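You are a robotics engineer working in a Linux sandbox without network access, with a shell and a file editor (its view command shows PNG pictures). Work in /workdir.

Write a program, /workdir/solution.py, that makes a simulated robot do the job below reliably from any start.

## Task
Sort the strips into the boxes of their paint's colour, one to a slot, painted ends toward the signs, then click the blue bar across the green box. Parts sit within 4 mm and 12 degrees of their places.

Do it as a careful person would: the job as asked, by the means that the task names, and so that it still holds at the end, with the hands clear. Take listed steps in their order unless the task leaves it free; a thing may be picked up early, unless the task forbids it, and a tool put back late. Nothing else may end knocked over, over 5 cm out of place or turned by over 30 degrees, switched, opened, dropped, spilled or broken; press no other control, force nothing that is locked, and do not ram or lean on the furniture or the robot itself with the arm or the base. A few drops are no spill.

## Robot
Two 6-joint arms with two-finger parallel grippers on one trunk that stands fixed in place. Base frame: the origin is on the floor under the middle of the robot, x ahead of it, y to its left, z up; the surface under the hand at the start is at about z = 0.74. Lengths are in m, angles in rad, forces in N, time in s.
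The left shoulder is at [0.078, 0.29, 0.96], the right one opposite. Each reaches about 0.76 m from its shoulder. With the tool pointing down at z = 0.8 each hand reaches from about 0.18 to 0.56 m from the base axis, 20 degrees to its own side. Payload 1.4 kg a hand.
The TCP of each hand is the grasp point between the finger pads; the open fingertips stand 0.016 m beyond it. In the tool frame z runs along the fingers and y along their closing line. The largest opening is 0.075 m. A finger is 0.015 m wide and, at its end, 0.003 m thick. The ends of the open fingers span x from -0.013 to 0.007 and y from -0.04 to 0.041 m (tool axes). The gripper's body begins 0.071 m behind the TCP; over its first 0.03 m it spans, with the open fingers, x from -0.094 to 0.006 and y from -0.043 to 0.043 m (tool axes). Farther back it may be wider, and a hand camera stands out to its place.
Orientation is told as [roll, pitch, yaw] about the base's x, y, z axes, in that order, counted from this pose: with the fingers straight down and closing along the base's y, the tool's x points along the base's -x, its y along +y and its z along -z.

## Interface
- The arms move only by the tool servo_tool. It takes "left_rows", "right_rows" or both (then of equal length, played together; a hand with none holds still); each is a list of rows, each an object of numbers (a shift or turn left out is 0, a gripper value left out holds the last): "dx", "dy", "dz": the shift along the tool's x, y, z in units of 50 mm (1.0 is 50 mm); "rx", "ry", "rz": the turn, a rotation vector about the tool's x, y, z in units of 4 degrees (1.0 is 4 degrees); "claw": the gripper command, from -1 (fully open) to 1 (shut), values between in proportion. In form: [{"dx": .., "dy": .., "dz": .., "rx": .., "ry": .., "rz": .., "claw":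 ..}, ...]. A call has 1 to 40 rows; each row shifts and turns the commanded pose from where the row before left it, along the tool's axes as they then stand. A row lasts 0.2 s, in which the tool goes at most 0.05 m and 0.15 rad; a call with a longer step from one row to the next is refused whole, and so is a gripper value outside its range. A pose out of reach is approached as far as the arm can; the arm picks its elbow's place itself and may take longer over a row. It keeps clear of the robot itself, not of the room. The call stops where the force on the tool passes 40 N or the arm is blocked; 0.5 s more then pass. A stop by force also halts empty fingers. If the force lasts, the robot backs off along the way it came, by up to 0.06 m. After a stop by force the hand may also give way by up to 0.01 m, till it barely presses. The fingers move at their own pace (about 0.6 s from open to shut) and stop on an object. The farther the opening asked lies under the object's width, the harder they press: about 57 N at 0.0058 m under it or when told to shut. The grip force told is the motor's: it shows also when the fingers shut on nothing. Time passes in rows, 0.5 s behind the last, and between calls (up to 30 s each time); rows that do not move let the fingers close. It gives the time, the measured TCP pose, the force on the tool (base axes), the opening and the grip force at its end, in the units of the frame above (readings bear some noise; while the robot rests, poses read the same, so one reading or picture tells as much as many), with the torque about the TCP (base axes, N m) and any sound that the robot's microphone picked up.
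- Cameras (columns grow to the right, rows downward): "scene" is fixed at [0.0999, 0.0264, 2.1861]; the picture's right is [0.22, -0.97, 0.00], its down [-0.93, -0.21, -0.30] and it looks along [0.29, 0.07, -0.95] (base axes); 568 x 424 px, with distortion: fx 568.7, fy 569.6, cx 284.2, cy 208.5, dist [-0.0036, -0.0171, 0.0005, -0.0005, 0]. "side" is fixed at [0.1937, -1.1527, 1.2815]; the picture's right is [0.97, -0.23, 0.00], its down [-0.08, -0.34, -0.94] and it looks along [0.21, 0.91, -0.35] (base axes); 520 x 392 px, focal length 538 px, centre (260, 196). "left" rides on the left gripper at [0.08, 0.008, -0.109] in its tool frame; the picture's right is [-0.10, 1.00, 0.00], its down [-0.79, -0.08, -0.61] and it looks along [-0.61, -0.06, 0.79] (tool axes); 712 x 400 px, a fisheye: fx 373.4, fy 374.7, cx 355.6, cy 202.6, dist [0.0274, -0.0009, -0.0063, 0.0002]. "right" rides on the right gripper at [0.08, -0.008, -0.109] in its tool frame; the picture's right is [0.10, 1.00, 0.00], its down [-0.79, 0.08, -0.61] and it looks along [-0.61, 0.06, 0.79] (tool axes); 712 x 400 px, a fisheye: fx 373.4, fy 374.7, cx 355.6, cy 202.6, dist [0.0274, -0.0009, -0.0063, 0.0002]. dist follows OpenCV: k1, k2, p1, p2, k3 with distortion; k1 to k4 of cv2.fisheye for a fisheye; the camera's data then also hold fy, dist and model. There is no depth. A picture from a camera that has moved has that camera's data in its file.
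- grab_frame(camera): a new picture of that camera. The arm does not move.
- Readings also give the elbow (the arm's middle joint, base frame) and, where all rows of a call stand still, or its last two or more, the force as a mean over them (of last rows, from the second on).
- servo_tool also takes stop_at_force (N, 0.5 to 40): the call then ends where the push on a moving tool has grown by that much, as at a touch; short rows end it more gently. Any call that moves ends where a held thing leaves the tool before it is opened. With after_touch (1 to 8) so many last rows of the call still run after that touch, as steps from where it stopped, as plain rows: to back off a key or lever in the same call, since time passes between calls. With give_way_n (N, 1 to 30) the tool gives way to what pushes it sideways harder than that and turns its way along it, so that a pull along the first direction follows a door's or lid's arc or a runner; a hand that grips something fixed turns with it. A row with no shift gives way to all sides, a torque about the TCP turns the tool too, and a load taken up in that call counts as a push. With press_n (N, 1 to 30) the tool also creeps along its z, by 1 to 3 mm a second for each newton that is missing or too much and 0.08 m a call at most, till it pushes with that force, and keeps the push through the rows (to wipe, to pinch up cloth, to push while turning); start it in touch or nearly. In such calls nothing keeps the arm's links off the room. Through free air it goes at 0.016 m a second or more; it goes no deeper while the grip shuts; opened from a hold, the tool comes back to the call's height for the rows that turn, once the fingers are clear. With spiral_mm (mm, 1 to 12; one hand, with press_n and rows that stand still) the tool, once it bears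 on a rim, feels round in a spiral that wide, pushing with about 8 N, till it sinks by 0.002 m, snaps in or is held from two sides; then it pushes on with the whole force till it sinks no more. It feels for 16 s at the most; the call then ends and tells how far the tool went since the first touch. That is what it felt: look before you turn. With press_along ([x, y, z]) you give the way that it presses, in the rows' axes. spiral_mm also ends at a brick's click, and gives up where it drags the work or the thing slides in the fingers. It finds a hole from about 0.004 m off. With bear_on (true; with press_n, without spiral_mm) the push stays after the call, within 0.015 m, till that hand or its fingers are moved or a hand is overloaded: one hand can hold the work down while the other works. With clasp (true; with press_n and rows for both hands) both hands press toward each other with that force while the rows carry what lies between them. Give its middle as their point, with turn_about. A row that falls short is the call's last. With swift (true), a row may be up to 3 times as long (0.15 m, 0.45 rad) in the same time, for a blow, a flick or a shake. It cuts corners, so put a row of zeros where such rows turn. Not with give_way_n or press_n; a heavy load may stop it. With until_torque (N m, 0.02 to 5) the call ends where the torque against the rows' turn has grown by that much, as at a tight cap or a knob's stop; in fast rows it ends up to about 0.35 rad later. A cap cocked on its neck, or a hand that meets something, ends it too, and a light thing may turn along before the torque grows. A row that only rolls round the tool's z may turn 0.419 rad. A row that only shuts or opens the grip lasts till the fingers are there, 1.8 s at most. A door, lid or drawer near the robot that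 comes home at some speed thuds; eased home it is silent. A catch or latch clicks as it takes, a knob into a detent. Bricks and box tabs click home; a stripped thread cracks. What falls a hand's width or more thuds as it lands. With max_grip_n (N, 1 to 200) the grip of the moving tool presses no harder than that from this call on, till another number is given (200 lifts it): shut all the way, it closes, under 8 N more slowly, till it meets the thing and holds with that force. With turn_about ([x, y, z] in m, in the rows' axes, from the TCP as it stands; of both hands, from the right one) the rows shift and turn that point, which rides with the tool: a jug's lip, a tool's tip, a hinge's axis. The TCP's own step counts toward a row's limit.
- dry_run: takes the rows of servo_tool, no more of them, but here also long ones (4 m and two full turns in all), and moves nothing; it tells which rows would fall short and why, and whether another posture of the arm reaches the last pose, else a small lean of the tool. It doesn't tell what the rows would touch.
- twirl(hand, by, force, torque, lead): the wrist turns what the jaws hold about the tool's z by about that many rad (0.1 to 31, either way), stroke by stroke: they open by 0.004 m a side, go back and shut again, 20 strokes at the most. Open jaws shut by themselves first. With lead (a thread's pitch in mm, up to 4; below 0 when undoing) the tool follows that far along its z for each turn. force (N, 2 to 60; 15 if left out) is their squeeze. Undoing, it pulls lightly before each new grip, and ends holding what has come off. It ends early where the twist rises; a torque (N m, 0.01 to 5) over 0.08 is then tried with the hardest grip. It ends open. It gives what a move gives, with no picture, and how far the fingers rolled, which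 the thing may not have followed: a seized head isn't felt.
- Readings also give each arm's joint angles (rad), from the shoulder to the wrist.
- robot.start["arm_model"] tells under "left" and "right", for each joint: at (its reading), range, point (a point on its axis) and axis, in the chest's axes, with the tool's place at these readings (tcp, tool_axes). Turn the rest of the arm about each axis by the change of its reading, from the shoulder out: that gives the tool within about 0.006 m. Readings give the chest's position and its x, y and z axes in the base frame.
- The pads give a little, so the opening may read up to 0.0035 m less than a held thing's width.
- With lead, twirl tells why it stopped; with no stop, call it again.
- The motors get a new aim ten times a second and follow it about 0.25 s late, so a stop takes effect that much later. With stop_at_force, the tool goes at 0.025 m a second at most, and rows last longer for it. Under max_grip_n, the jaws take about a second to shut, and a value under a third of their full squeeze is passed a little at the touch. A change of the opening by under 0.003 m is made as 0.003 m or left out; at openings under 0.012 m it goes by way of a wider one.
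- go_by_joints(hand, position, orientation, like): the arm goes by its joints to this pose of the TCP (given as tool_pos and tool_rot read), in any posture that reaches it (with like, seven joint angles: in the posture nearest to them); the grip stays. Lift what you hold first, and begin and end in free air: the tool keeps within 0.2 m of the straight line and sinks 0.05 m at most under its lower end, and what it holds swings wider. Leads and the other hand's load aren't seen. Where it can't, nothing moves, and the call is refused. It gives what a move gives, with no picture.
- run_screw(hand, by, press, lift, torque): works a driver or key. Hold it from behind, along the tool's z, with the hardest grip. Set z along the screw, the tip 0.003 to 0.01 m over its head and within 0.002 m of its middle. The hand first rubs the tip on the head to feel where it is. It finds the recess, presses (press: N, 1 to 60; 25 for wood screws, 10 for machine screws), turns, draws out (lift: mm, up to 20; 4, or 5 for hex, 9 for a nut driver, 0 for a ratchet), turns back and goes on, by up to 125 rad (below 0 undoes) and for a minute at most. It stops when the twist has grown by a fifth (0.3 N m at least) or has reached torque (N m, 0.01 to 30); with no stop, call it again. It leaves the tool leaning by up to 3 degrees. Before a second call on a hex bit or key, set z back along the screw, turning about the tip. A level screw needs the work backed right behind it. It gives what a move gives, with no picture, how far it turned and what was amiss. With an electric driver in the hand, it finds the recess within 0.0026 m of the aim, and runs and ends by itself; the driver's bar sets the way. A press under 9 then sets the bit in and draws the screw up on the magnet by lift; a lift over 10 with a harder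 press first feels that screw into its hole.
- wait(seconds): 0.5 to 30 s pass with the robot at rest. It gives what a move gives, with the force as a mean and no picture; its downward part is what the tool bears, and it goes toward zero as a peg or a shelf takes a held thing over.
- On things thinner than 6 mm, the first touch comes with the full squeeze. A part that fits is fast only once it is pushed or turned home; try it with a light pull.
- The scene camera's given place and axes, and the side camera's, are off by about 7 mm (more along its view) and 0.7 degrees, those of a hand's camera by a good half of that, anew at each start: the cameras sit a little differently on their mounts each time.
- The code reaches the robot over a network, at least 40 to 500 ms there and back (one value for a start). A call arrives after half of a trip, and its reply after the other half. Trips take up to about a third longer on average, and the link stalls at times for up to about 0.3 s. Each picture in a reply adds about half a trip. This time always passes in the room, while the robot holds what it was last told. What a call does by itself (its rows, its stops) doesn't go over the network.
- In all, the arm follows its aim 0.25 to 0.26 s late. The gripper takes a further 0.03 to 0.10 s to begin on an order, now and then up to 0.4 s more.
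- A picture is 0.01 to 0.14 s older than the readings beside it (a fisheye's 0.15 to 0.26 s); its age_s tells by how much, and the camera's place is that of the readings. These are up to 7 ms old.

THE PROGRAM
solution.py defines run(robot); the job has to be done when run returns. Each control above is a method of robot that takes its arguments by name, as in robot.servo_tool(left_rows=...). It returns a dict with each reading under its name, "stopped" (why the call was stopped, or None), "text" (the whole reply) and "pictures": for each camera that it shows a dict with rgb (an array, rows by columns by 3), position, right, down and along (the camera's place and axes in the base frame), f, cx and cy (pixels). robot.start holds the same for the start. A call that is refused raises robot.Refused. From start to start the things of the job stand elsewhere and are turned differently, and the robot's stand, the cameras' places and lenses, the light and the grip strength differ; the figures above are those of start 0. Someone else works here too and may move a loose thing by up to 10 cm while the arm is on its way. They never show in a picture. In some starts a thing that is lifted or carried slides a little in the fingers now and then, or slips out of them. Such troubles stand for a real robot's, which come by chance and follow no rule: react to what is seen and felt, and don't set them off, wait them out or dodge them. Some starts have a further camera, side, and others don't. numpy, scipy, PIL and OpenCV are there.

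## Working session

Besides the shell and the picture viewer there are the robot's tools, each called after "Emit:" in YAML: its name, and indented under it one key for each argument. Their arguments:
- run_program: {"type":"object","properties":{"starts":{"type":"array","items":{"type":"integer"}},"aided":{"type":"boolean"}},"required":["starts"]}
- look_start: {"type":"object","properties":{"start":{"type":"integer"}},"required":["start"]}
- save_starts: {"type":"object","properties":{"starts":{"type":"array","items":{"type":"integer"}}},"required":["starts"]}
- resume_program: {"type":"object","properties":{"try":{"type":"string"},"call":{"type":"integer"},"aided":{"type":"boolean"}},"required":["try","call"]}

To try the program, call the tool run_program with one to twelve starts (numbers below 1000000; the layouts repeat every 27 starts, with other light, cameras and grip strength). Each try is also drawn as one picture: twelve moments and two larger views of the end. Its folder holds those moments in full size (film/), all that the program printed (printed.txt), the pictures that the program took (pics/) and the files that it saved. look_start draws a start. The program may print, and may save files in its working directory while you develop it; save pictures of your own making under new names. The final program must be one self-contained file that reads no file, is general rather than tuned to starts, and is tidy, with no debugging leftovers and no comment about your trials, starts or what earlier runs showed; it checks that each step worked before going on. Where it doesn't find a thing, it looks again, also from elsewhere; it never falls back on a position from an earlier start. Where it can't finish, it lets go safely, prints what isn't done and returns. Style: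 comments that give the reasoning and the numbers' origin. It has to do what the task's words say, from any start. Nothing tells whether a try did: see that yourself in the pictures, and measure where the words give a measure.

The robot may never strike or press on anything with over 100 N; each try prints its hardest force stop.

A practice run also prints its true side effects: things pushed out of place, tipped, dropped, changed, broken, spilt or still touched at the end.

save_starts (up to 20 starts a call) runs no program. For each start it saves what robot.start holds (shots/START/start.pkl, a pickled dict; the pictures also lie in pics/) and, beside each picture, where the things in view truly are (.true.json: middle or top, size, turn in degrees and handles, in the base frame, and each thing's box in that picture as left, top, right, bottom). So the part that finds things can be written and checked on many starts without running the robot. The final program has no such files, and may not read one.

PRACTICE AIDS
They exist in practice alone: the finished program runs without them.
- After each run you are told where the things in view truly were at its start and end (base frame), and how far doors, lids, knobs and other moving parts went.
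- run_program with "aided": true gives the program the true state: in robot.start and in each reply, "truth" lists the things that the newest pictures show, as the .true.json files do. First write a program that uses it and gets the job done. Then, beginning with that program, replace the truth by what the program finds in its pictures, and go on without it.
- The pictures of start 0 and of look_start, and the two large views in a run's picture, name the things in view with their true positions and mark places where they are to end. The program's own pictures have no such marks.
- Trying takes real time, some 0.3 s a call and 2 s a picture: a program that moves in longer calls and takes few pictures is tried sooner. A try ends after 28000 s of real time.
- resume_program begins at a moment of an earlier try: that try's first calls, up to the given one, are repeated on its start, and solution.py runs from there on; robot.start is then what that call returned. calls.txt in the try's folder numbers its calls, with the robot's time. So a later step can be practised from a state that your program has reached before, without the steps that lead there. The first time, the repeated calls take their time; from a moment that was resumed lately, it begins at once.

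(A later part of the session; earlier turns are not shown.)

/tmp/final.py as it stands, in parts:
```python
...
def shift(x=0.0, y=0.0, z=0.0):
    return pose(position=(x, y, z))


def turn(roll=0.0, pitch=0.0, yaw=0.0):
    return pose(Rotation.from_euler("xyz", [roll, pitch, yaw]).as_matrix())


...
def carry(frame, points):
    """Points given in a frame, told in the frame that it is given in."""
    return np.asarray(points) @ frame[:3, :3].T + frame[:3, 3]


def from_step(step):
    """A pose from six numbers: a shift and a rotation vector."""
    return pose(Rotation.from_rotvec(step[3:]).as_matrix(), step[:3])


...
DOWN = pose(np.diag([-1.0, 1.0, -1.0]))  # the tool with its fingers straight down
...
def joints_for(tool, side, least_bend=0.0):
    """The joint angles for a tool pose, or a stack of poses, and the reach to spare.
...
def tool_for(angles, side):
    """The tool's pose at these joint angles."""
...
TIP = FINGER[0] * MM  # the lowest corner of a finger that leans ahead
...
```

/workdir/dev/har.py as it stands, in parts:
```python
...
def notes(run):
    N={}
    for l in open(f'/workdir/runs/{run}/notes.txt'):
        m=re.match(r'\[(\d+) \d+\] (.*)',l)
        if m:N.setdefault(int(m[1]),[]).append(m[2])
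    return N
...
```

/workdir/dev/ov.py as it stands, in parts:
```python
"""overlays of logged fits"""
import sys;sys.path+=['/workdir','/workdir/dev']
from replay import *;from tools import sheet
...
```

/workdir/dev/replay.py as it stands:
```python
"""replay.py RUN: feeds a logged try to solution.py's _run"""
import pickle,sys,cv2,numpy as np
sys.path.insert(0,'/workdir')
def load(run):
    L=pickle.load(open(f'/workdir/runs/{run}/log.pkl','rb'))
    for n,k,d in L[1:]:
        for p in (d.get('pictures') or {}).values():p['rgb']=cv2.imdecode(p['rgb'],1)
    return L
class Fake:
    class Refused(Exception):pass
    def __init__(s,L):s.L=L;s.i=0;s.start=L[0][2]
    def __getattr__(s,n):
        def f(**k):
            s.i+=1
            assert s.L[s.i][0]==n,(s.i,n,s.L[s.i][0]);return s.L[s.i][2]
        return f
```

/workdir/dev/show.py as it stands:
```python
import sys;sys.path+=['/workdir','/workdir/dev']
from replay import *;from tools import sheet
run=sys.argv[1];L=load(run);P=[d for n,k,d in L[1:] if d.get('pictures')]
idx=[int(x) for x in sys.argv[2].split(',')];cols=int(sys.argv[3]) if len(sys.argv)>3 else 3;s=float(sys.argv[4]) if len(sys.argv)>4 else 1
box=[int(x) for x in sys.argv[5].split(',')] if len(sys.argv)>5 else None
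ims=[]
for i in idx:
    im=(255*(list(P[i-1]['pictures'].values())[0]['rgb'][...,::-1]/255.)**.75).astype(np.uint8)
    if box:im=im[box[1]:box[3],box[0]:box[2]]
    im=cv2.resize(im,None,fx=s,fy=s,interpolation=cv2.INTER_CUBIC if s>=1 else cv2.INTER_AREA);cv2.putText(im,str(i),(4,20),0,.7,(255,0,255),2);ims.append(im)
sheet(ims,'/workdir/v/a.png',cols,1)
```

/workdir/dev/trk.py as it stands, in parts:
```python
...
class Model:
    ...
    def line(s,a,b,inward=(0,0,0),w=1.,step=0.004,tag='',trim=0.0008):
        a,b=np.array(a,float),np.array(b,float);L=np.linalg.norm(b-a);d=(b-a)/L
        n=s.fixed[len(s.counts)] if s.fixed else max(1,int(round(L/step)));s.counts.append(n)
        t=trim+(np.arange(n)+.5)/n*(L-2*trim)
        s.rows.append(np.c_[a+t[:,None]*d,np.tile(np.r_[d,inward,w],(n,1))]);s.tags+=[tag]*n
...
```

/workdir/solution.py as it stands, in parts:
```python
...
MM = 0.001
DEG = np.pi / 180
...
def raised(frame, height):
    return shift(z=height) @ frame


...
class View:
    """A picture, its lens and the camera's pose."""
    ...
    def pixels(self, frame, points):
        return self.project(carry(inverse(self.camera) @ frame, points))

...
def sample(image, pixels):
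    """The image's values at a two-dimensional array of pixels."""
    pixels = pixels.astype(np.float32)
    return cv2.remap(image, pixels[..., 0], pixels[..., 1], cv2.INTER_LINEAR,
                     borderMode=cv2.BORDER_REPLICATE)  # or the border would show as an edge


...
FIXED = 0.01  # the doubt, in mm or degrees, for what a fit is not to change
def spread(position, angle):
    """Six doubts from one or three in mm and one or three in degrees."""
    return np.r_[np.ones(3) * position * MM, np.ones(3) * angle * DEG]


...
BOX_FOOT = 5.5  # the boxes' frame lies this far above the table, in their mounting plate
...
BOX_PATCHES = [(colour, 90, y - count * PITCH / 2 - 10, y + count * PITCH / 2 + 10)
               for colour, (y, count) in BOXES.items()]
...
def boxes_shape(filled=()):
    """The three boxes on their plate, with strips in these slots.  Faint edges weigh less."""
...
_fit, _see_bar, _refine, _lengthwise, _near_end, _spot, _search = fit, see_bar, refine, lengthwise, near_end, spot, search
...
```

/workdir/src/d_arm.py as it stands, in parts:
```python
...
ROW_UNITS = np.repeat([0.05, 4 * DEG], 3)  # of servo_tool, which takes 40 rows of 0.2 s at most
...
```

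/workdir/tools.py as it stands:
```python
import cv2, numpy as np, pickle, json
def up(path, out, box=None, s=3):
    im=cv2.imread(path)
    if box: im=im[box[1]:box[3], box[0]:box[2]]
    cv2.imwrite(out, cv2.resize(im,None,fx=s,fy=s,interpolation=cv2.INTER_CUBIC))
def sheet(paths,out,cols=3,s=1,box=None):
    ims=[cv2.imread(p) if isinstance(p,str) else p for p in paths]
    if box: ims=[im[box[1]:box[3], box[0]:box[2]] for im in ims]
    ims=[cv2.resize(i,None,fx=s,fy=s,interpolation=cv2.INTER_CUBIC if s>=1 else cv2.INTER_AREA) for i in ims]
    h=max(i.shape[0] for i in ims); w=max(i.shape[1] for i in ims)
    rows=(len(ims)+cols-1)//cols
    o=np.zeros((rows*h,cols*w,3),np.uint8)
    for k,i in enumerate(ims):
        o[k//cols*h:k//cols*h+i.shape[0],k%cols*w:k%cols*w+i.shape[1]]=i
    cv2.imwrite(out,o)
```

View /workdir/v/a.png

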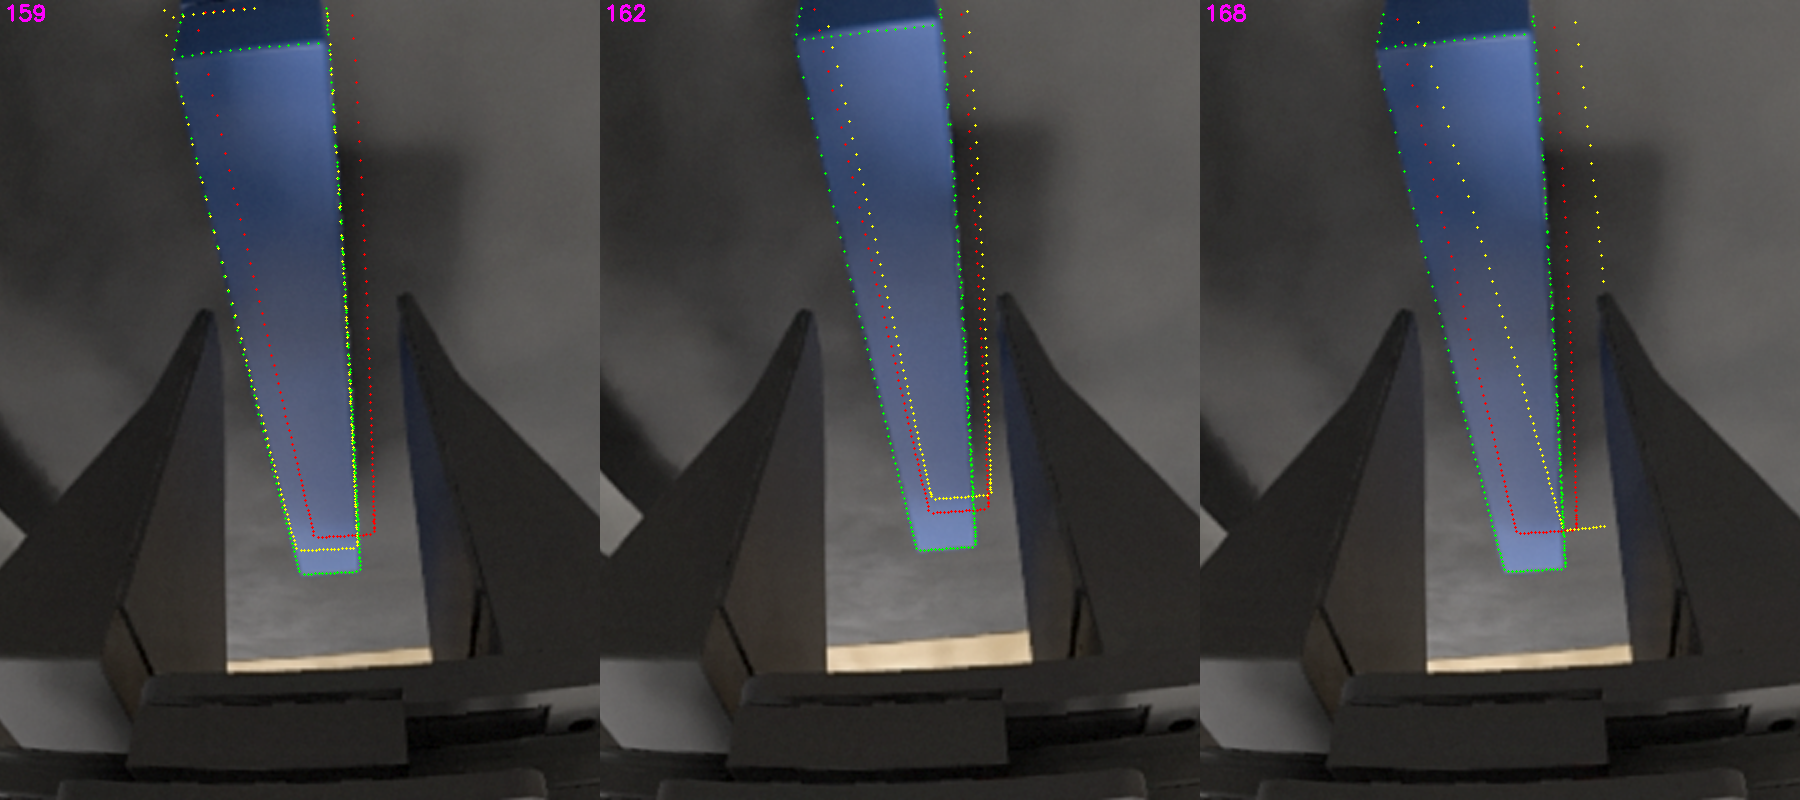

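```bash
cd /workdir; grep -E "calibrate" runs/028_start426/notes.txt | cut -c1-200; grep -E "press" runs/028_start426/notes.txt | cut -c1-200; echo; awk '/spot blue/{f=1} f' runs/028_start414/notes.txt | grep -v "fit:overviews\|spot blue" | tr -s ' ' | cut -c1-150
```

```text
[3 16] < calibrate [0. 0. 0. 0. 0. 0.] [ 7.64  3.14  5.69 24.13  4.88 16.23]
[8 37] < calibrate [0. 0. 0. 0. 0. 0.] [-16.9   35.84 -54.6   43.85  21.66  51.38]
[11 51] < calibrate [ -8.3   -8.96  -0.3  -44.73   5.46  54.22] [-33.99  42.77 -65.48  47.73  22.02  52.74]
[16 70] < calibrate [ -0.55   1.64  -9.37 -47.04 -12.52  45.87] [-37.76  41.72 -63.77  46.79  21.44  50.24]
[40 172] < press True [315.25 172.89 756.2 ] [-0.3  0.4 17.3]
[42 192] < press True [280.6  116.07 757.26] [-1.2 -0.1  5.5]
[76 329] < press True [360.71 322.09 757.24] [ 1.4  1.5 11.1]
[80 353] < press True [361.48 256.98 755.5 ] [-0.5  0.2  8.9]
[112 495] < press True [300.21  -7.34 758.44] [-1.1 -1.4 15.5]
[115 516] < press True [295.7   45.22 758.91] [-0.1  0.8  7.4]
[143 649] < press True [ 328.81 -249.32  756.04] [-2.2 -0.2 12.5]
[145 670] < press True [ 309.33 -179.21  757.33] [-1.2  0.   8. ]
[155 715] < press True [727.24 377.9  763.92] [-6.5  0.   6. ]
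[157 736] < press True [ 263.34 -100.75  769.73] [-1.2  3.8 11.6]

[157 777] bar:find 0.77 [ 1.1 1.36 -0.01 -0. 0. -9.01] [649.61 462.05 755.99]
[157 777] > fetch left [649.61 462.05 755.99] [-30.38 3.53 10.86]
[157 777] > take left [649.61 462.05 755.99] [-30.38 3.53 10.86]
[158 785] bar:see_lying 0.0 [ 0.36 -0.01 0.49 -0. -1.62 -4.92] [649.61 462.42 756.48]
[158 785] TROUBLE see_lying it is not where it was
[159 793] bar:find 0.65 [-2.17 1.41 -0.01 -0. 0. 8.58] [739.51 425.88 755.99]
[159 793] > fetch left [739.51 425.88 755.99] [-30.38 9.01 11.12]
[159 793] > take left [739.51 425.88 755.99] [-30.38 9.01 11.12]
[160 802] bar:see_lying 0.96 [ 6.14 1.33 0.46 0.01 -16.1 13.83] [738.35 432.06 756.45]
[161 804] bar:see_lying 0.92 [ 5.34 -3.84 2.84 0. -14.52 39.41] [743.49 431.11 758.83]
[162 809] bar:see_lying 0.94 [ 5.98 -6.88 1.22 0. -16.36 71.35] [746.54 431.68 757.21]
[163 812] bar:see_lying 0.4 [ 2.24 -5. 4.2 -0. -11.53 10.71] [744.57 427.98 760.19]
[163 812] TROUBLE see_lying it is not where it was
[164 821] bar:find 0.61 [ -1.24 -0.66 -0.01 -0. 0. -14.6 ] [750.75 426.81 755.99]
[164 821] > fetch left [750.75 426.81 755.99] [-32.2 10.11 11.23]
[164 821] > take left [750.75 426.81 755.99] [-32.2 10.11 11.23]
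[165 829] bar:see_lying 0.96 [ 5.25 1.14 -0.22 0.01 -15.86 13.87] [749.32 431.98 755.77]
[166 834] bar:see_lying 0.92 [ 4.77 -2.59 0.2 0.01 -14.35 33.24] [753.07 431.72 756.19]
[167 836] bar:see_lying 0.9 [ 7.73 -7.03 1.43 0. -10.86 51.1 ] [757.34 434.91 757.42]
[167 836] TROUBLE reach_for a thing lies out of reach
[168 844] bar:find 0.55 [-3.32 -0.07 -0.01 -0. 0. -6.63] [756.42 427.71 755.99]
[169 849] bar:find 0.03 [ 0.62 -6.46 0. -0. 0. 53.92] [752.08 510.96 756. ]
[170 854] bar:find 0.49 [ 3.59 -13.25 0.03 -0. -0.01 1.26] [756.8 429.95 756.03]
[171 858] bar:find 0.51 [ 0.4 13.73 0.05 -0. -0.01 -9.18] [757.3 429.96 756.05]
[172 863] bar:find 0.11 [-2.59 -6.57 0. 0. -0. 15.85] [741.15 337.68 756. ]
[173 869] bar:find 0.57 [-3.31 -0.17 -0.01 -0. 0. -6.71] [756.52 427.72 755.99]
[173 869] > drag [756.52 427.72 755.99] left [751.45 348.4 775.71] [-0.01 -0.02 0. ] 4
[174 877] bar:see_lying 0.98 [ 7.24 -1.96 -1.31 -0. -6.51 8.59] [757.76 435.12 754.68]
[175 879] bar:see_lying 0.91 [ 4.96 -1.64 -1.21 0. -6.67 3.97] [757.66 432.82 754.78]
[176 894] bar:find 0.59 [-1.21 -0.24 -0.01 -0. 0. -9.42] [756.37 426.83 755.99]
[176 894] > drag [756.37 426.83 755.99] left [751.52 347.9 776.16] [-0.01 -0.02 0. ] 4
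[177 902] bar:see_lying 0.98 [ 8.8 -1.52 -0.71 -0.01 -5.61 14.67] [757.04 435.73 755.28]
[178 904] bar:see_lying 0.97 [ 6.4 -1.25 -0.49 -0.01 -6.59 5.02] [757. 433.32 755.5 ]
[179 919] bar:find 0.61 [ -2.07 0.22 -0.01 -0. 0. -11.3 ] [755.99 425.92 755.99]
[179 919] > drag [755.99 425.92 755.99] left [751.42 347.79 776.5 ] [-0.01 -0.02 0. ] 4
[180 926] bar:see_lying 0.79 [ 8.97 -1.56 -0.3 -0.01 -1.95 16.9 ] [756.71 434.99 755.69]
[181 928] bar:see_lying 0.79 [ 6.76 -1.16 0.45 -0.01 -6.59 15.33] [756.51 432.76 756.44]
[182 943] bar:find 0.61 [ -0.62 0.33 -0.01 -0. 0. -10.55] [755.73 424.35 755.99]
[182 943] > drag [755.73 424.35 755.99] left [750.92 341.47 775.86] [-0.01 -0.02 0. ] 4
[183 952] bar:see_lying 0.66 [-0.44 -2.02 -1.01 0. -1.89 3.32] [757.79 424.1 754.98]
[184 954] bar:see_lying 0.9 [ 7.08 -2.3 -1.46 0. -2.53 3.47] [757.36 431.61 754.53]
[185 972] bar:find 0.72 [ 1.5 1.48 -0.01 -0. 0. -1.89] [733.42 357.39 755.99]
[185 972] > fetch left [733.42 357.39 755.99] [-27.95 -8.94 11.03]
[185 972] > take left [733.42 357.39 755.99] [-27.95 -8.94 11.03]
[186 978] bar:see_lying 0.98 [-3.49 1.08 -0.71 0. 7.63 3.27] [734.26 360.95 755.28]
[187 983] bar:see_lying 0.97 [ -1.37 4.86 -1.27 0. 6.18 -28.83] [738.17 359.09 754.72]
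[188 986] bar:see_lying 0.21 [-1.31 11.8 -0.85 0. 2.46 46.35] [745.1 359.5 755.14]
[188 986] TROUBLE see_lying it is not where it was
[189 993] bar:find 0.64 [-1.84 1.65 -0.01 -0. 0. -0.12] [742.35 357.16 755.99]
[189 993] > fetch left [742.35 357.16 755.99] [-40.56 8.65 10.68]
[189 993] > take left [742.35 357.16 755.99] [-40.56 8.65 10.68]
[190 1001] bar:see_lying 0.75 [ 1.45 0.54 1.44 0. -21.69 17.04] [741.81 358.61 757.43]
[191 1006] bar:see_lying 0.92 [ 6.59 -1.77 1.49 -0. -9.14 15.39] [744.12 363.75 757.48]
[192 1010] bar:see_lying 0.93 [-0. -5.98 3.72 -0. -0.33 20.54] [748.33 357.16 759.71]
[193 1014] bar:see_lying 0.93 [ 6.88 -6.8 1.02 -0. -5.54 42.13] [749.15 364.05 757.02]
[194 1019] bar:see_lying 0.42 [ 0. -2.48 0.33 -0. 6.16 74.05] [744.83 357.16 756.32]
[194 1019] TROUBLE see_lying it is not where it was
[195 1027] bar:find 0.68 [-0.11 0.46 -0.01 -0. 0. 10.59] [752.55 358.86 755.99]
[195 1027] > drag [752.55 358.86 755.99] left [747.85 277.39 777.3 ] [-0.01 0.02 -0. ] 6
[196 1035] bar:see_lying 0.99 [ 8.52 -2.48 -0.39 -0. -4.2 14.53] [754.34 367.55 755.6 ]
[197 1037] bar:see_lying 1.0 [ 5.44 -2.08 -0.17 -0. -4.65 7.21] [754.19 364.45 755.82]
[198 1052] bar:find 0.62 [ 0.04 0.39 -0.01 -0. 0. 10.9 ] [752.61 359.01 755.99]
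[198 1052] > drag [752.61 359.01 755.99] left [747.61 288.36 773.49] [-0.01 0.02 -0. ] 6
[199 1061] bar:see_lying 0.93 [ 6.13 -0.82 -0.25 -0. -2.04 4.01] [752.93 365.19 755.75]
[200 1063] bar:see_lying 0.9 [ 6.7 -0.63 0.42 -0. -3.39 2.97] [752.69 365.74 756.42]
[201 1080] bar:find 0.55 [ 1.26 0.71 -0.01 -0. 0. 10.01] [752.2 360.21 755.99]
[201 1080] > drag [752.2 360.21 755.99] left [747.78 279.55 777.63] [-0.01 0.02 -0. ] 6
[202 1088] bar:see_lying 0.91 [ 8.24 -1.51 -0.07 -0.01 0.37 15.83] [753.05 368.54 755.93]
[203 1090] bar:see_lying 0.9 [ 6.46 -1.1 0.2 -0.01 -2.34 7.17] [752.78 366.73 756.2 ]
[204 1104] bar:find 0.56 [ 1.31 0.76 -0. -0. 0. 10.4 ] [752.15 360.25 756. ]
[204 1104] > drag [752.15 360.25 756. ] left [747.54 289.64 773.93] [-0.01 0.02 -0. ] 6
[205 1113] bar:see_lying 0.88 [ 8.2 -0.81 1.08 -0.01 -1.44 4.8 ] [752.31 368.49 757.08]
[206 1115] bar:see_lying 0.83 [ 7.19 -3.91 -1.02 -0. -12.85 18.77] [755.48 367.73 754.97]
[207 1143] bar:find 0.65 [ 1.51 1.01 -0.01 -0. 0. 0.86] [742.89 375.43 755.99]
[207 1143] > drag [742.89 375.43 755.99] left [738.16 301.11 776.87] [-0.01 -0.02 0. ] 6
[208 1152] bar:see_lying 0.95 [ 8.1 0.03 0.7 -0. -7.41 13. ] [742.28 383.52 756.69]
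[209 1154] bar:see_lying 0.96 [ 6.36 0.22 0.64 -0.01 -7.25 9.98] [742.22 381.76 756.63]
[210 1177] bar:find 0.88 [-3.22 1.89 0. -0. 0. -1.1 ] [715.11 289.78 756. ]
[210 1177] > fetch left [715.11 289.78 756. ] [-30.38 -6.82 10.5 ]
[210 1177] > take left [715.11 289.78 756. ] [-30.38 -6.82 10.5 ]
[211 1184] bar:see_lying 0.99 [-1.68 0.82 -1.01 0. 2.99 3.85] [715.92 291.46 755. ]
[212 1188] bar:see_lying 0.93 [ -0.41 3.48 -0.47 -0. 1.81 -22.55] [718.59 290.19 755.53]
[213 1191] bar:see_lying 0.95 [ 0.4 6.81 -1.25 -0. 0.5 -47.41] [721.92 289.37 754.76]
[214 1192] bar:see_lying 0.88 [ 0.33 7.55 -1.5 -0. 1.01 -47.25] [722.65 289.44 754.5 ]
[214 1199] < press True [725.68 320.31 764.81] [-4.9 -1.2 6.2]
[215 1199] bar:see_lying 0.63 [ 2.99 14.15 -2.99 -0.01 5.42 -44.62] [729.26 286.77 753.01]
[215 1203] STOP stopped in row 2 (left hand): the force on the tool passed its limit at 40 N (the readings are from after the stop); the commanded pos
[215 1203] TROUBLE play the left arm was stopped
[215 1205] > put_down left [-40.99 0. 11.4 ]
[215 1205] < free_place [330.82 -77.68 756. ] -90.0
[215 1214] < press True [343.75 -48.16 767.88] [-4. 1. 10.8]
[216 1225] bar:find 0.86 [ 0.87 -0.16 -0. 0. -0. 12.16] [357.19 -69.13 756. ]
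[216 1225] > take left [357.19 -69.13 756. ] [-40.99 0. 11.4 ]
[217 1232] bar:see_lying 0.71 [ 6.14 1.7 3.68 -0. -16.74 3.44] [358.74 -75.31 759.67]
[218 1236] bar:see_lying 0.77 [ 2.64 1.73 4.05 -0. -21.79 1.76] [358.86 -71.82 760.05]
[219 1239] bar:see_lying 0.83 [ 2.68 1.66 4.27 -0. -20.71 3.07] [358.78 -71.85 760.27]
[219 1243] > lay left 0.0
[220 1248] bar:see_held 0.83 [ 0.6 0.13 0.53 10.94 0.12 1.66] [509.68 103.99 831.5 ]
[220 1248] fit:see_boxes 0.8 [ 0.63 1.49 0.37 -7.08 3.11 -1.83] [511.4 103.83 747.48]
[221 1250] bar:see_held 0.86 [-0.29 -0.03 0.24 -0.7 0.95 -0.18] [510.8 105.43 820.35]
[221 1250] fit:see_boxes 0.81 [-0.48 0.28 -0.66 0.32 2.21 -1.04] [510.91 104.08 746.82]
[222 1258] bar:see_held 0.87 [-0.29 0.11 0.26 8.02 -0.92 -0.02] [510.89 108. 790.84]
[222 1258] fit:see_boxes 0.81 [ 0.06 -1. 0.26 -1.45 -3.09 1.45] [511. 103.09 747.09]
[222 1269] > click left 0
[223 1274] fit:see_boxes 0.87 [-0.04 0.38 0.12 7.33 -4.41 4.14] [510.95 103.47 747.2 ]
[223 1274] bar:click 0.96 [ 0.84 0.9 0.49 7.83 -3.77 -3.11] [511.69 102.91 784. ]
[223 1288] SOUND heard snap
[223 1288] < press True [513.89 102.62 805.3 ] [-4.6 2. 21.7]
```

```bash
cd /workdir; python dev/show.py 028_start414 159,163,175,176,184,188,197,214,215 3 0.9
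```

```text
(no output)
```

View /workdir/v/a.png

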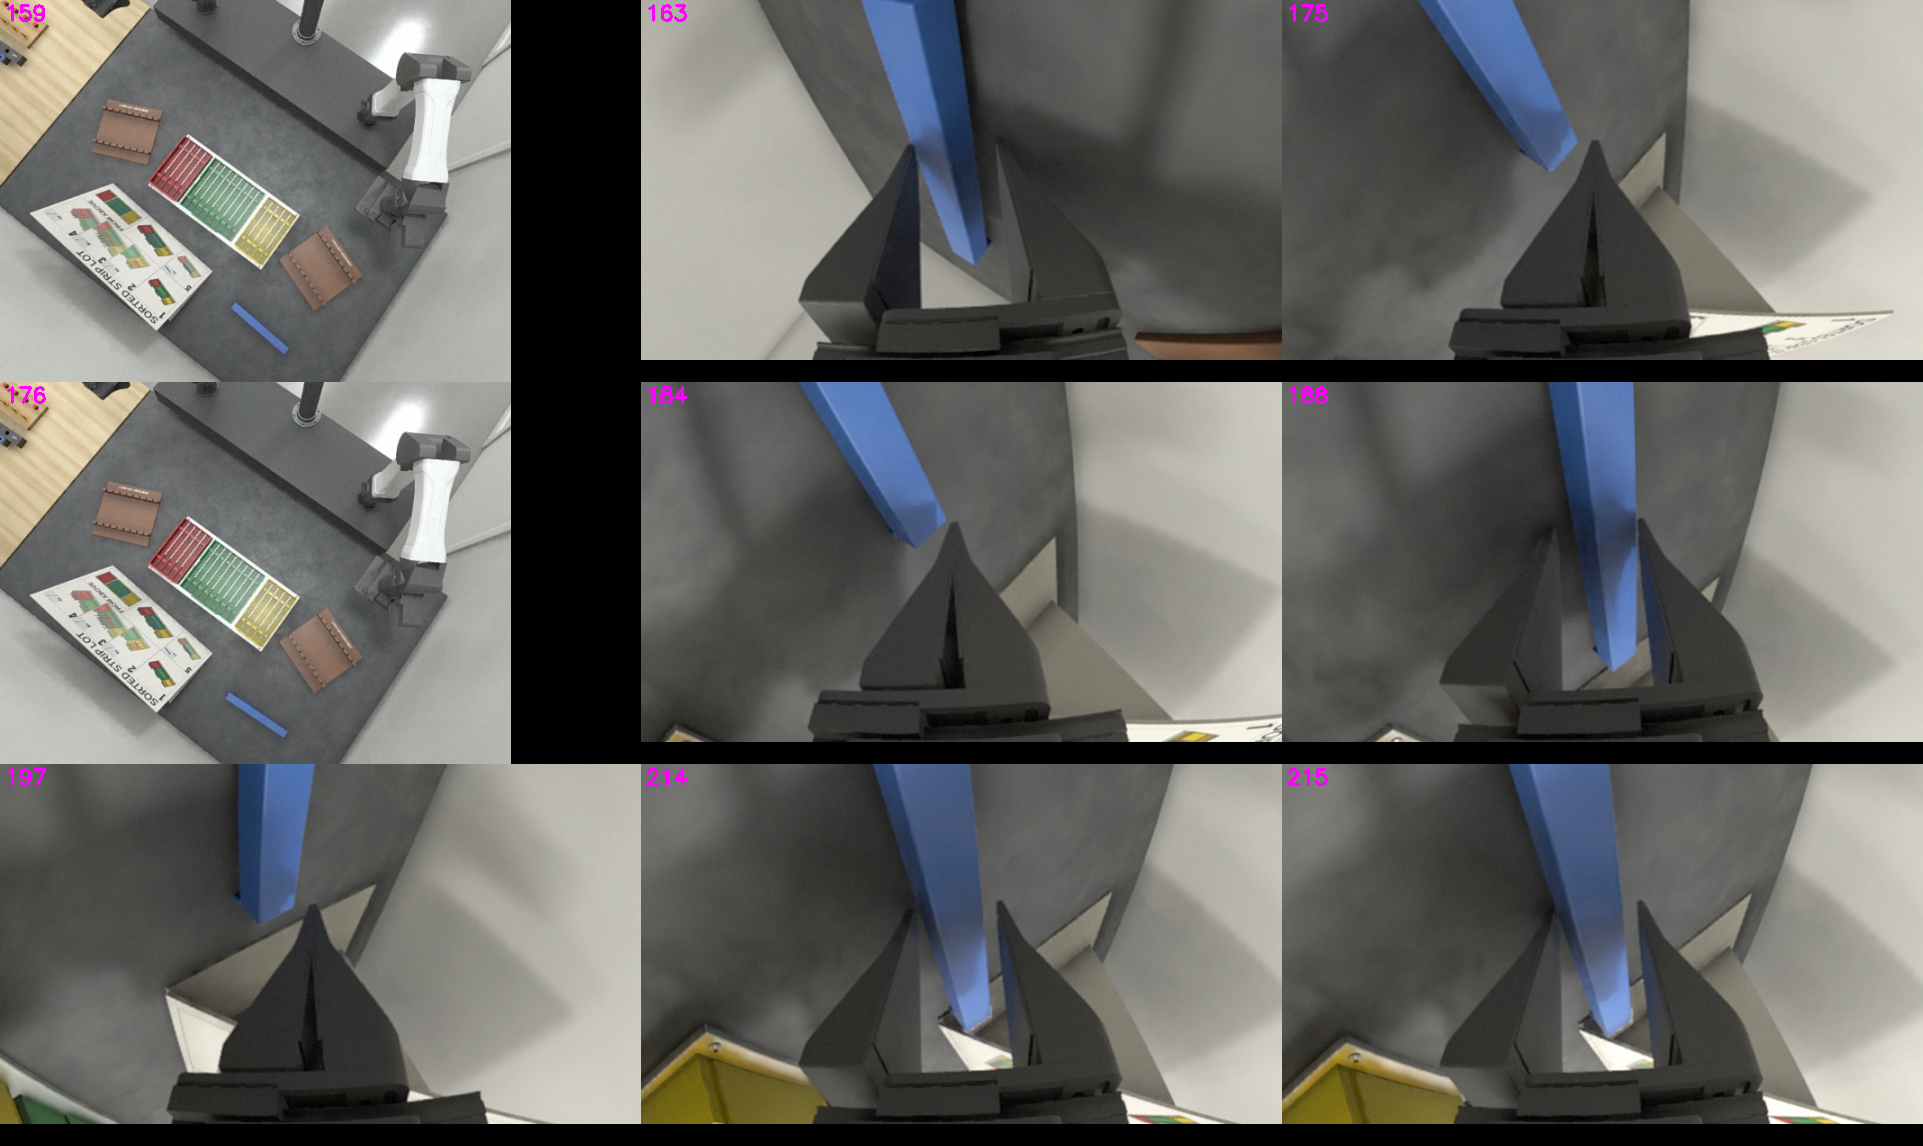

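```bash
cd /workdir; ls shots | tr '\n' ' '; ls shots/$(ls shots | head -1)/pics; python - <<'EOF'
import json,glob
f=sorted(glob.glob('/workdir/shots/*/pics/*scene.true.json'))[0];print(f)
d=json.load(open(f));print(type(d));
items=d if isinstance(d,list) else d.get('things',d)
for t in items:
    if 'strip' not in str(t)[:60]:print(t)
EOF
python - <<'EOF'
import cv2,sys
sys.path.insert(0,'/workdir')
from tools import sheet
a=cv2.imread('/workdir/start0/pics/000_side.png');b=cv2.imread('/workdir/start0/pics/000_scene.png')
sheet([cv2.resize(x,None,fx=1.7,fy=1.7,interpolation=cv2.INTER_CUBIC) for x in (a,b)],'/workdir/v/a.png',2,1)
EOF
```

```text
0 1 10 11 12 13 14 15 16 17 18 19 2 20 21 22 23 24 25 26 3 4 5 6 7 8 9 000_left.json
000_left.png
000_left.true.json
000_right.json
000_right.png
000_right.true.json
000_scene.json
000_scene.png
000_scene.true.json
000_side.json
000_side.png
000_side.true.json
/workdir/shots/0/pics/000_scene.true.json
<class 'dict'>
```

View /workdir/v/a.png

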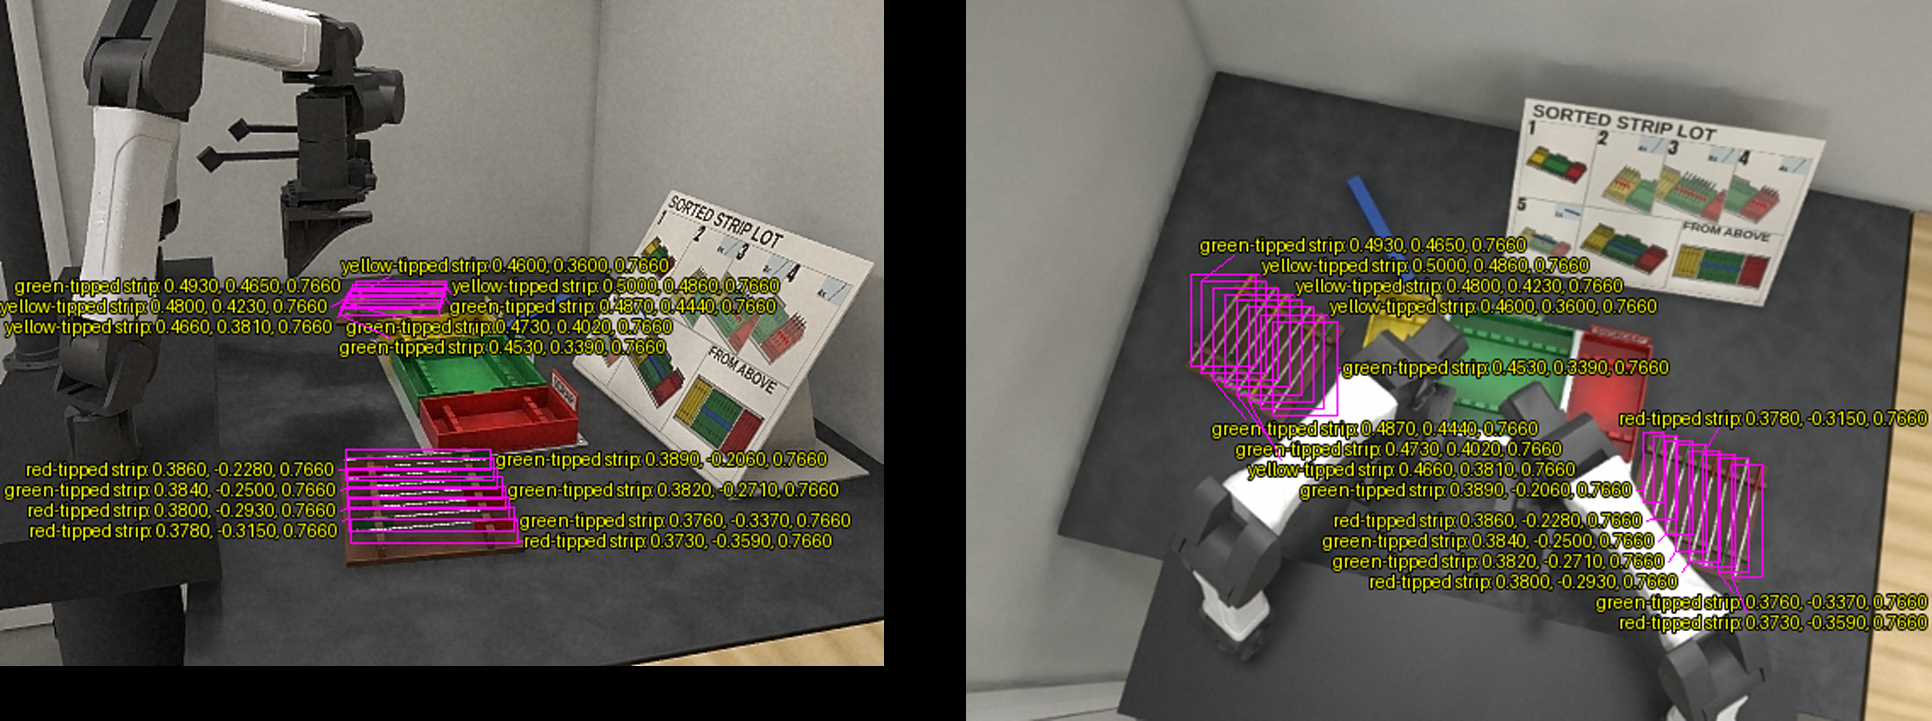

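```bash
cd /workdir; cat > dev/t34.py <<'EOF'
import sys,glob;sys.path+=['/workdir','/workdir/dev']
from ov import *
import solution as S
ims=[]
runs=sorted(glob.glob('/workdir/runs/027_*'))+sorted(glob.glob('/workdir/runs/026_*'))+sorted(glob.glob('/workdir/runs/028_*'))
out=[]
for d in runs:
    run=d.split('/')[-1]
    L=load(run);P=[(i,p) for i,(n,k,r) in enumerate(L[1:]) if r.get('pictures') for c,p in r['pictures'].items() if c=='scene']
    v=View(P[0][1])
    b,sc=S._spot(v,BOX_PATCHES,25,np.arange(-12,13,3)*DEG,(0.2,0.9,-0.5,0.5))
    b=raised(b,BOX_FOOT*MM)
    b,sh=S._fit(v,boxes_shape(),b,spread([8,8,12],[FIXED,FIXED,2]))
    x,y=np.mgrid[0.55:-0.15:-0.002,0.6:-0.5:-0.002]
    g=np.stack([x,y,np.full_like(x,-BOX_FOOT*MM)],-1)
    im=sample(v.image,v.pixels(b,g))[...,::-1];im=(255*(im/255.)**.75).astype(np.uint8).copy()
    for xx in (0.2,0.3,0.4):cv2.line(im,(0,int((0.55-xx)/0.002)),(550,int((0.55-xx)/0.002)),(0,255,255),1)
    for yy in (-0.3,0,0.1):cv2.line(im,(int((0.6-yy)/0.002),0),(int((0.6-yy)/0.002),350),(0,255,255),1)
    cv2.putText(im,f'{run[-3:]} L{int(run[-3:])%27} {b[0,3]:.2f} {b[1,3]:.2f} {sh:.2f}',(4,340),0,.6,(255,0,255),2)
    ims.append(cv2.resize(im,None,fx=.85,fy=.85,interpolation=cv2.INTER_AREA));_=data
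sheet(ims,'/workdir/v/a.png',4,1)
EOF
python dev/t34.py
```

```text
(no output)
```

View /workdir/v/a.png

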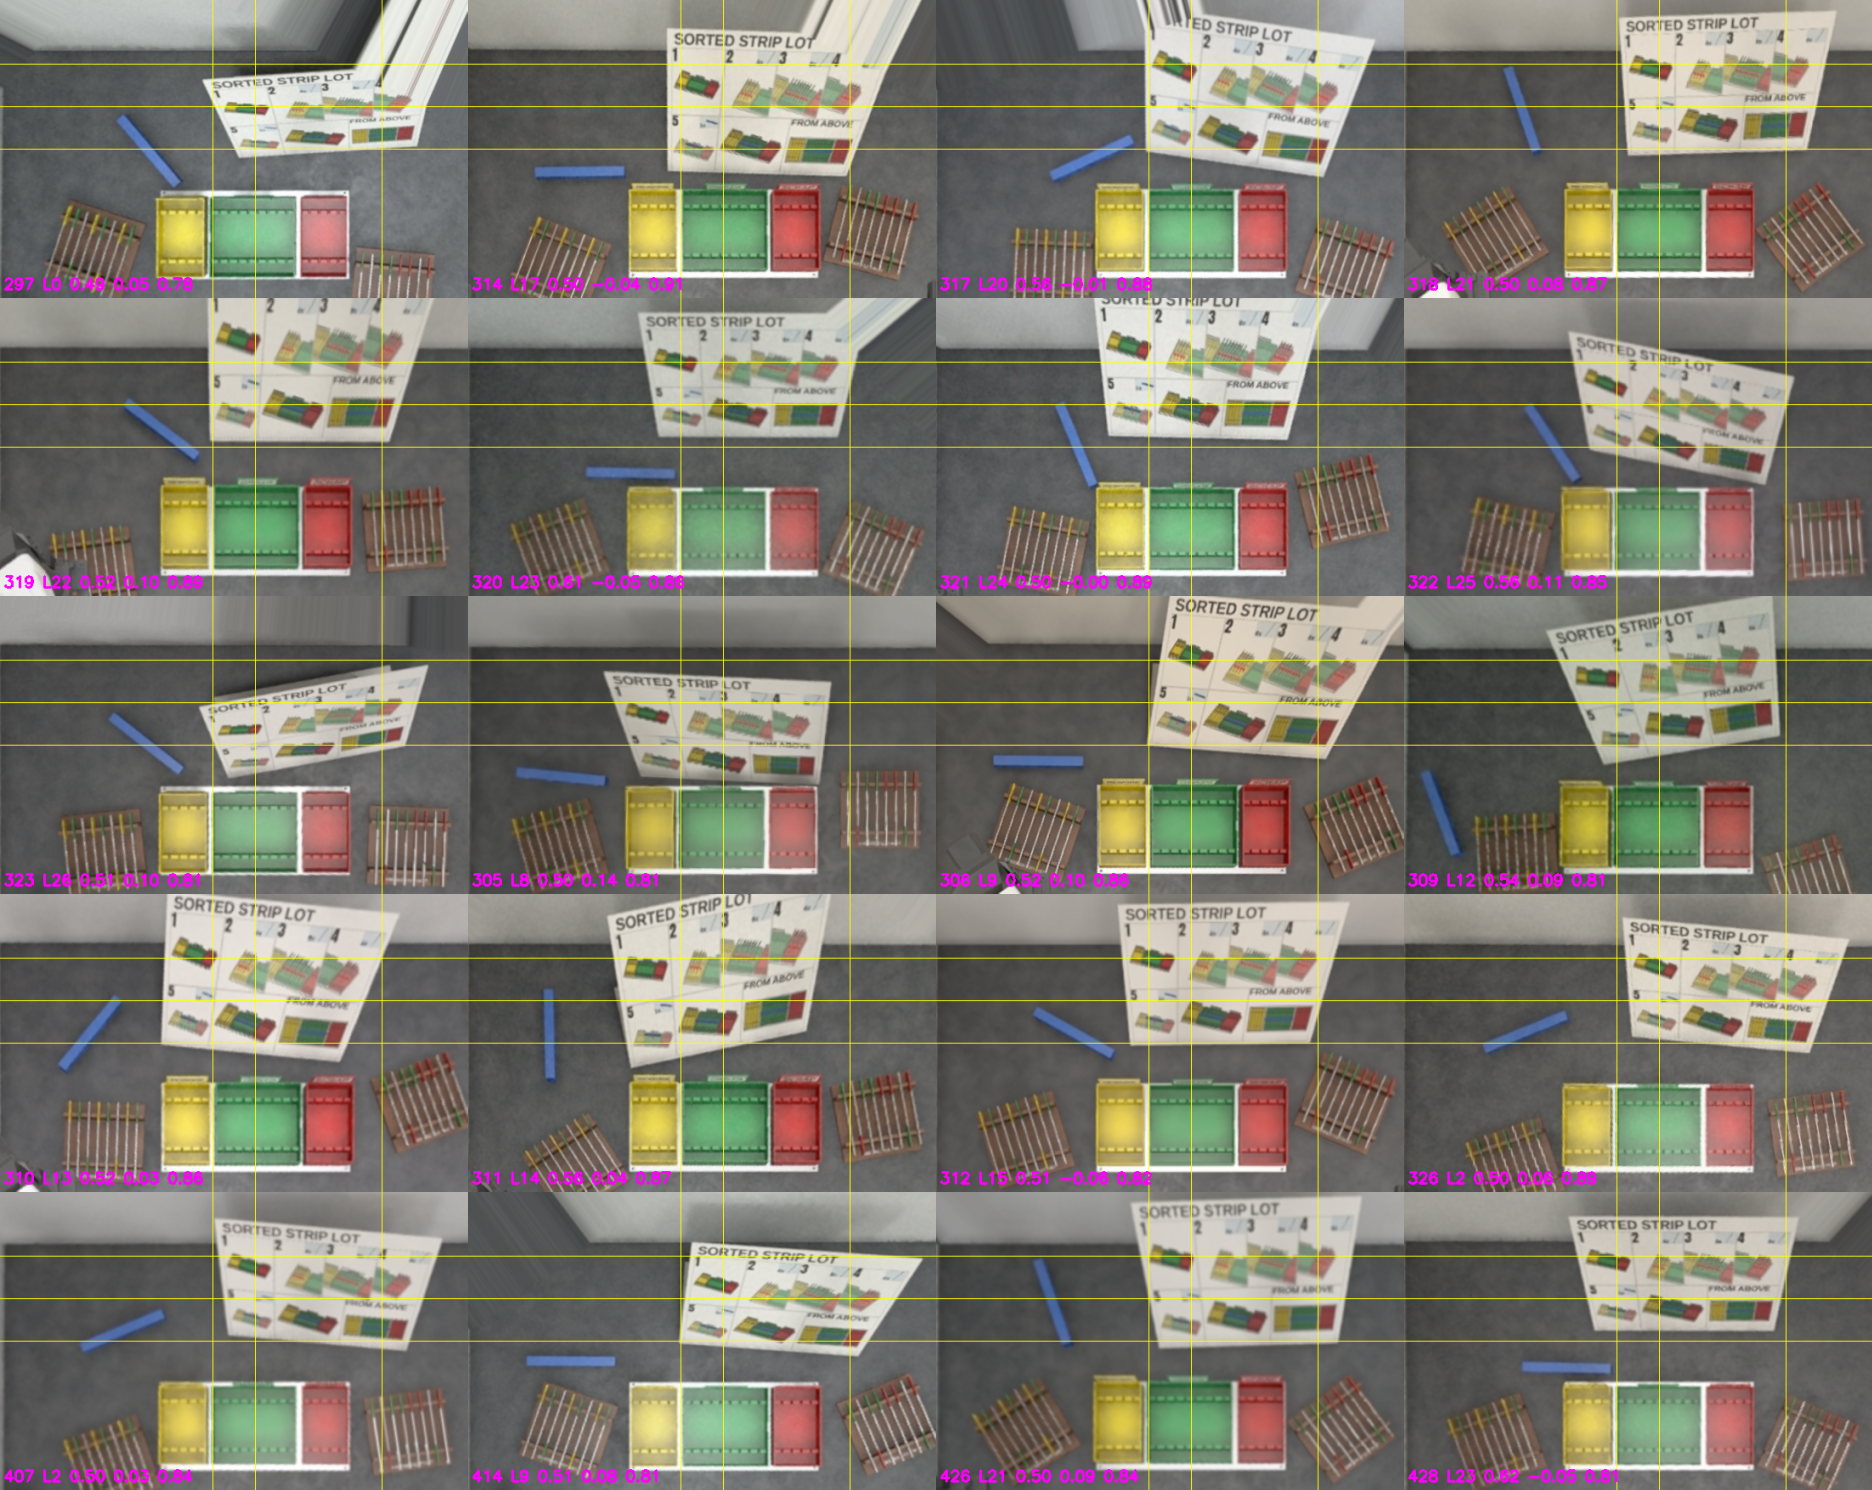

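```bash
cd /workdir; grep calibrate runs/028_start414/notes.txt | tail -1; cat > dev/t35.py <<'EOF'
import sys,glob,re;sys.path+=['/workdir','/workdir/dev']
from ov import *
run=sys.argv[1];p0,p1=int(sys.argv[2]),int(sys.argv[3])
line=[l for l in open(f'/workdir/runs/{run}/notes.txt') if 'calibrate' in l][-1]
off=np.array([float(x) for x in re.findall(r'-?\d+\.\d*',line.split('calibrate')[1])]).reshape(2,6)/1000
L=load(run);n=0
aim={}
for name in('left','right'):aim[name]=shift(*L[0][2][name+'_tool_pos'])@turn(*L[0][2][name+'_tool_rot'])@DOWN
for nm,k,d in L[1:]:
    if d.get('pictures'):
        n+=1
        if p0<=n<=p1:print('pic',n)
    for i,name in enumerate(('left','right')):
        if name+'_rows' in k:
            side=1-2*i
            for r in k[name+'_rows']:aim[name]=aim[name]@from_step(np.array([r[x] for x in('dx','dy','dz','rx','ry','rz')])*ROW_UNITS)
            rd=shift(*d[name+'_tool_pos'])@turn(*d[name+'_tool_rot'])@DOWN
            if d['stopped'] or 'out of reach' in d['text']:aim[name]=rd
            if p0<=n<p1:
                q,sp=joints_for(rd,side);qa=joints_for(aim[name],side)[0]
                print(len(k[name+'_rows']),'tip',(carry(tool_for(q+off[i],side),TIP)*1000).round(1),'aim',(carry(tool_for(qa+off[i],side),TIP)*1000).round(1),'F',np.round(d[name+'_force'],1),'q',q.round(2))
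EOF
python dev/t35.py 028_start414 174 176;python dev/t35.py 028_start414 183 185; python dev/t35.py 028_start414 196 198
```

```text
[16 71] < calibrate [ 55.84  12.4  -14.82  52.34 -45.74   0.85] [  8.64  26.32 -45.86   5.3   18.47 -16.25]
pic 174
5 tip [772.2 356.2 784. ] aim [766.9 353.4 777.6] F [-7.9 -1.3  1.8] q [ 0.07  1.32  0.5   0.46 -0.39 -1.71]
pic 175
5 tip [765.1 352.5 765.6] aim [761.8 349.7 761. ] F [-4.6  0.6  2. ] q [ 0.06  1.33  0.53  0.45 -0.39 -1.71]
2 tip [768.7 352.4 765.2] aim [761.6 349.5 755.2] F [2.4 0.7 2.8] q [ 0.06  1.34  0.55  0.4  -0.38 -1.71]
4 tip [766.8 351.7 763.2] aim [748.5 348.8 740.3] F [-5.1  0.5  4. ] q [ 0.06  1.34  0.54  0.43 -0.38 -1.71]
4 tip [761.4 334.9 764.8] aim [744.9 330.6 747.4] F [5.8 1.6 2.9] q [ 0.03  1.28  0.65  0.35 -0.36 -1.69]
4 tip [738.3 314.7 745.2] aim [738.1 312.2 747.5] F [ 5.   0.2 -1.5] q [-0.    1.24  0.77  0.35 -0.33 -1.65]
2 tip [737.7 318.  744.6] aim [734.1 313.4 743. ] F [ 4.1  0.2 -2.6] q [ 0.    1.24  0.77  0.35 -0.33 -1.65]
2 tip [737.1 317.8 758.3] aim [731.7 313.3 757.7] F [ 0.  -0.2 -2.2] q [ 0.    1.21  0.78  0.38 -0.34 -1.65]
2 tip [745.3 315.9 835.3] aim [733.8 313.4 832.7] F [ 0.7  0.6 -1.2] q [ 0.    1.09  0.71  0.53 -0.33 -1.65]
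21 tip [239.5 456.9 957.6] aim [236.1 456.1 961.2] F [1.9 1.1 0.5] q [ 0.55  0.01  1.6   1.49  0.05 -0.6 ]
pic 176
pic 183
4 tip [768.6 342.2 781.3] aim [763.8 340.7 774.5] F [-2.5  0.9  1.4] q [-0.02  1.32  0.48  0.52 -0.12 -1.74]
pic 184
5 tip [764.4 353.4 765.6] aim [763.2 350.  762.3] F [ 1.5 -0.5  0.4] q [-0.    1.34  0.5   0.51 -0.12 -1.76]
2 tip [769.5 352.9 765. ] aim [762.9 350.1 756.3] F [-0.9  0.7  4.4] q [-0.    1.36  0.46  0.5  -0.13 -1.75]
4 tip [768.1 352.7 765.2] aim [752.9 348.9 748.6] F [6.1 0.8 2.2] q [-0.    1.35  0.5   0.47 -0.13 -1.75]
4 tip [760.  335.4 765. ] aim [746.  329.1 748.9] F [5.4 1.7 3.1] q [-0.04  1.3   0.6   0.43 -0.08 -1.73]
4 tip [753.5 318.  765.1] aim [739.2 310.6 749. ] F [4.7 0.8 2.2] q [-0.07  1.25  0.69  0.38 -0.07 -1.71]
4 tip [746.8 298.3 765.3] aim [732.6 292.1 749.1] F [0.7 2.  1.6] q [-0.11  1.22  0.76  0.33 -0.03 -1.68]
4 tip [741.4 279.4 764.8] aim [725.9 273.6 749.3] F [4.6 0.3 2.2] q [-0.14  1.2   0.8   0.32 -0.01 -1.65]
2 tip [745.7 281.  770.9] aim [739.2 278.5 763.5] F [-6.6  1.4  1.4] q [-0.14  1.2   0.78  0.32 -0.   -1.65]
2 tip [747.8 281.3 787.7] aim [742.8 278.8 787.4] F [ 1.6 -0.9 -1.2] q [-0.14  1.18  0.77  0.35 -0.   -1.65]
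2 tip [750.8 281.2 836.1] aim [745.9 278.8 834.7] F [ 1.7  0.3 -0.9] q [-0.14  1.09  0.76  0.43 -0.   -1.65]
21 tip [243.7 461.6 960.5] aim [238.2 458.  963. ] F [-0.8 -0.4 -1.1] q [ 0.55  0.03  1.57  1.49  0.05 -0.6 ]
pic 185
pic 196
5 tip [764.2 288.  782.5] aim [762.4 285.6 778.5] F [-6.8  0.4  0.8] q [-0.09  1.33  0.43  0.52 -0.15 -1.23]
pic 197
4 tip [760.8 283.  767.9] aim [758.2 281.4 764.2] F [-6.7  0.4  1.2] q [-0.1   1.34  0.45  0.5  -0.13 -1.22]
2 tip [767.8 285.3 766.5] aim [759.4 282.9 759.7] F [ 3.1 -0.6  0.9] q [-0.09  1.36  0.43  0.46 -0.14 -1.22]
4 tip [761.7 285.2 765.5] aim [746.  282.7 750. ] F [ 6.5 -0.8  2.2] q [-0.09  1.34  0.47  0.47 -0.14 -1.22]
4 tip [752.6 300.8 765.7] aim [739.7 299.9 753.4] F [ 5.3 -0.6  2.2] q [-0.06  1.27  0.61  0.4  -0.17 -1.25]
4 tip [730.7 319.3 753.1] aim [729.6 317.1 753.5] F [ 5.6  0.  -2.3] q [-0.03  1.21  0.74  0.38 -0.19 -1.26]
2 tip [728.9 316.6 752.9] aim [728.9 315.5 753.7] F [ 5.3 -0.2 -2.4] q [-0.04  1.21  0.75  0.38 -0.19 -1.26]
2 tip [730.2 319.  773.7] aim [727.4 315.5 772.1] F [ 1.6 -0.4 -0.9] q [-0.03  1.16  0.77  0.39 -0.19 -1.26]
2 tip [734.8 316.5 837.6] aim [729.2 315.5 833.9] F [ 0.5  0.3 -0.5] q [-0.04  1.05  0.74  0.49 -0.19 -1.26]
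20 tip [242.1 460.8 960.3] aim [238.2 457.9 960.6] F [ 0.8 -0.3  0.3] q [ 0.55  0.02  1.58  1.48  0.05 -0.6 ]
pic 198
```

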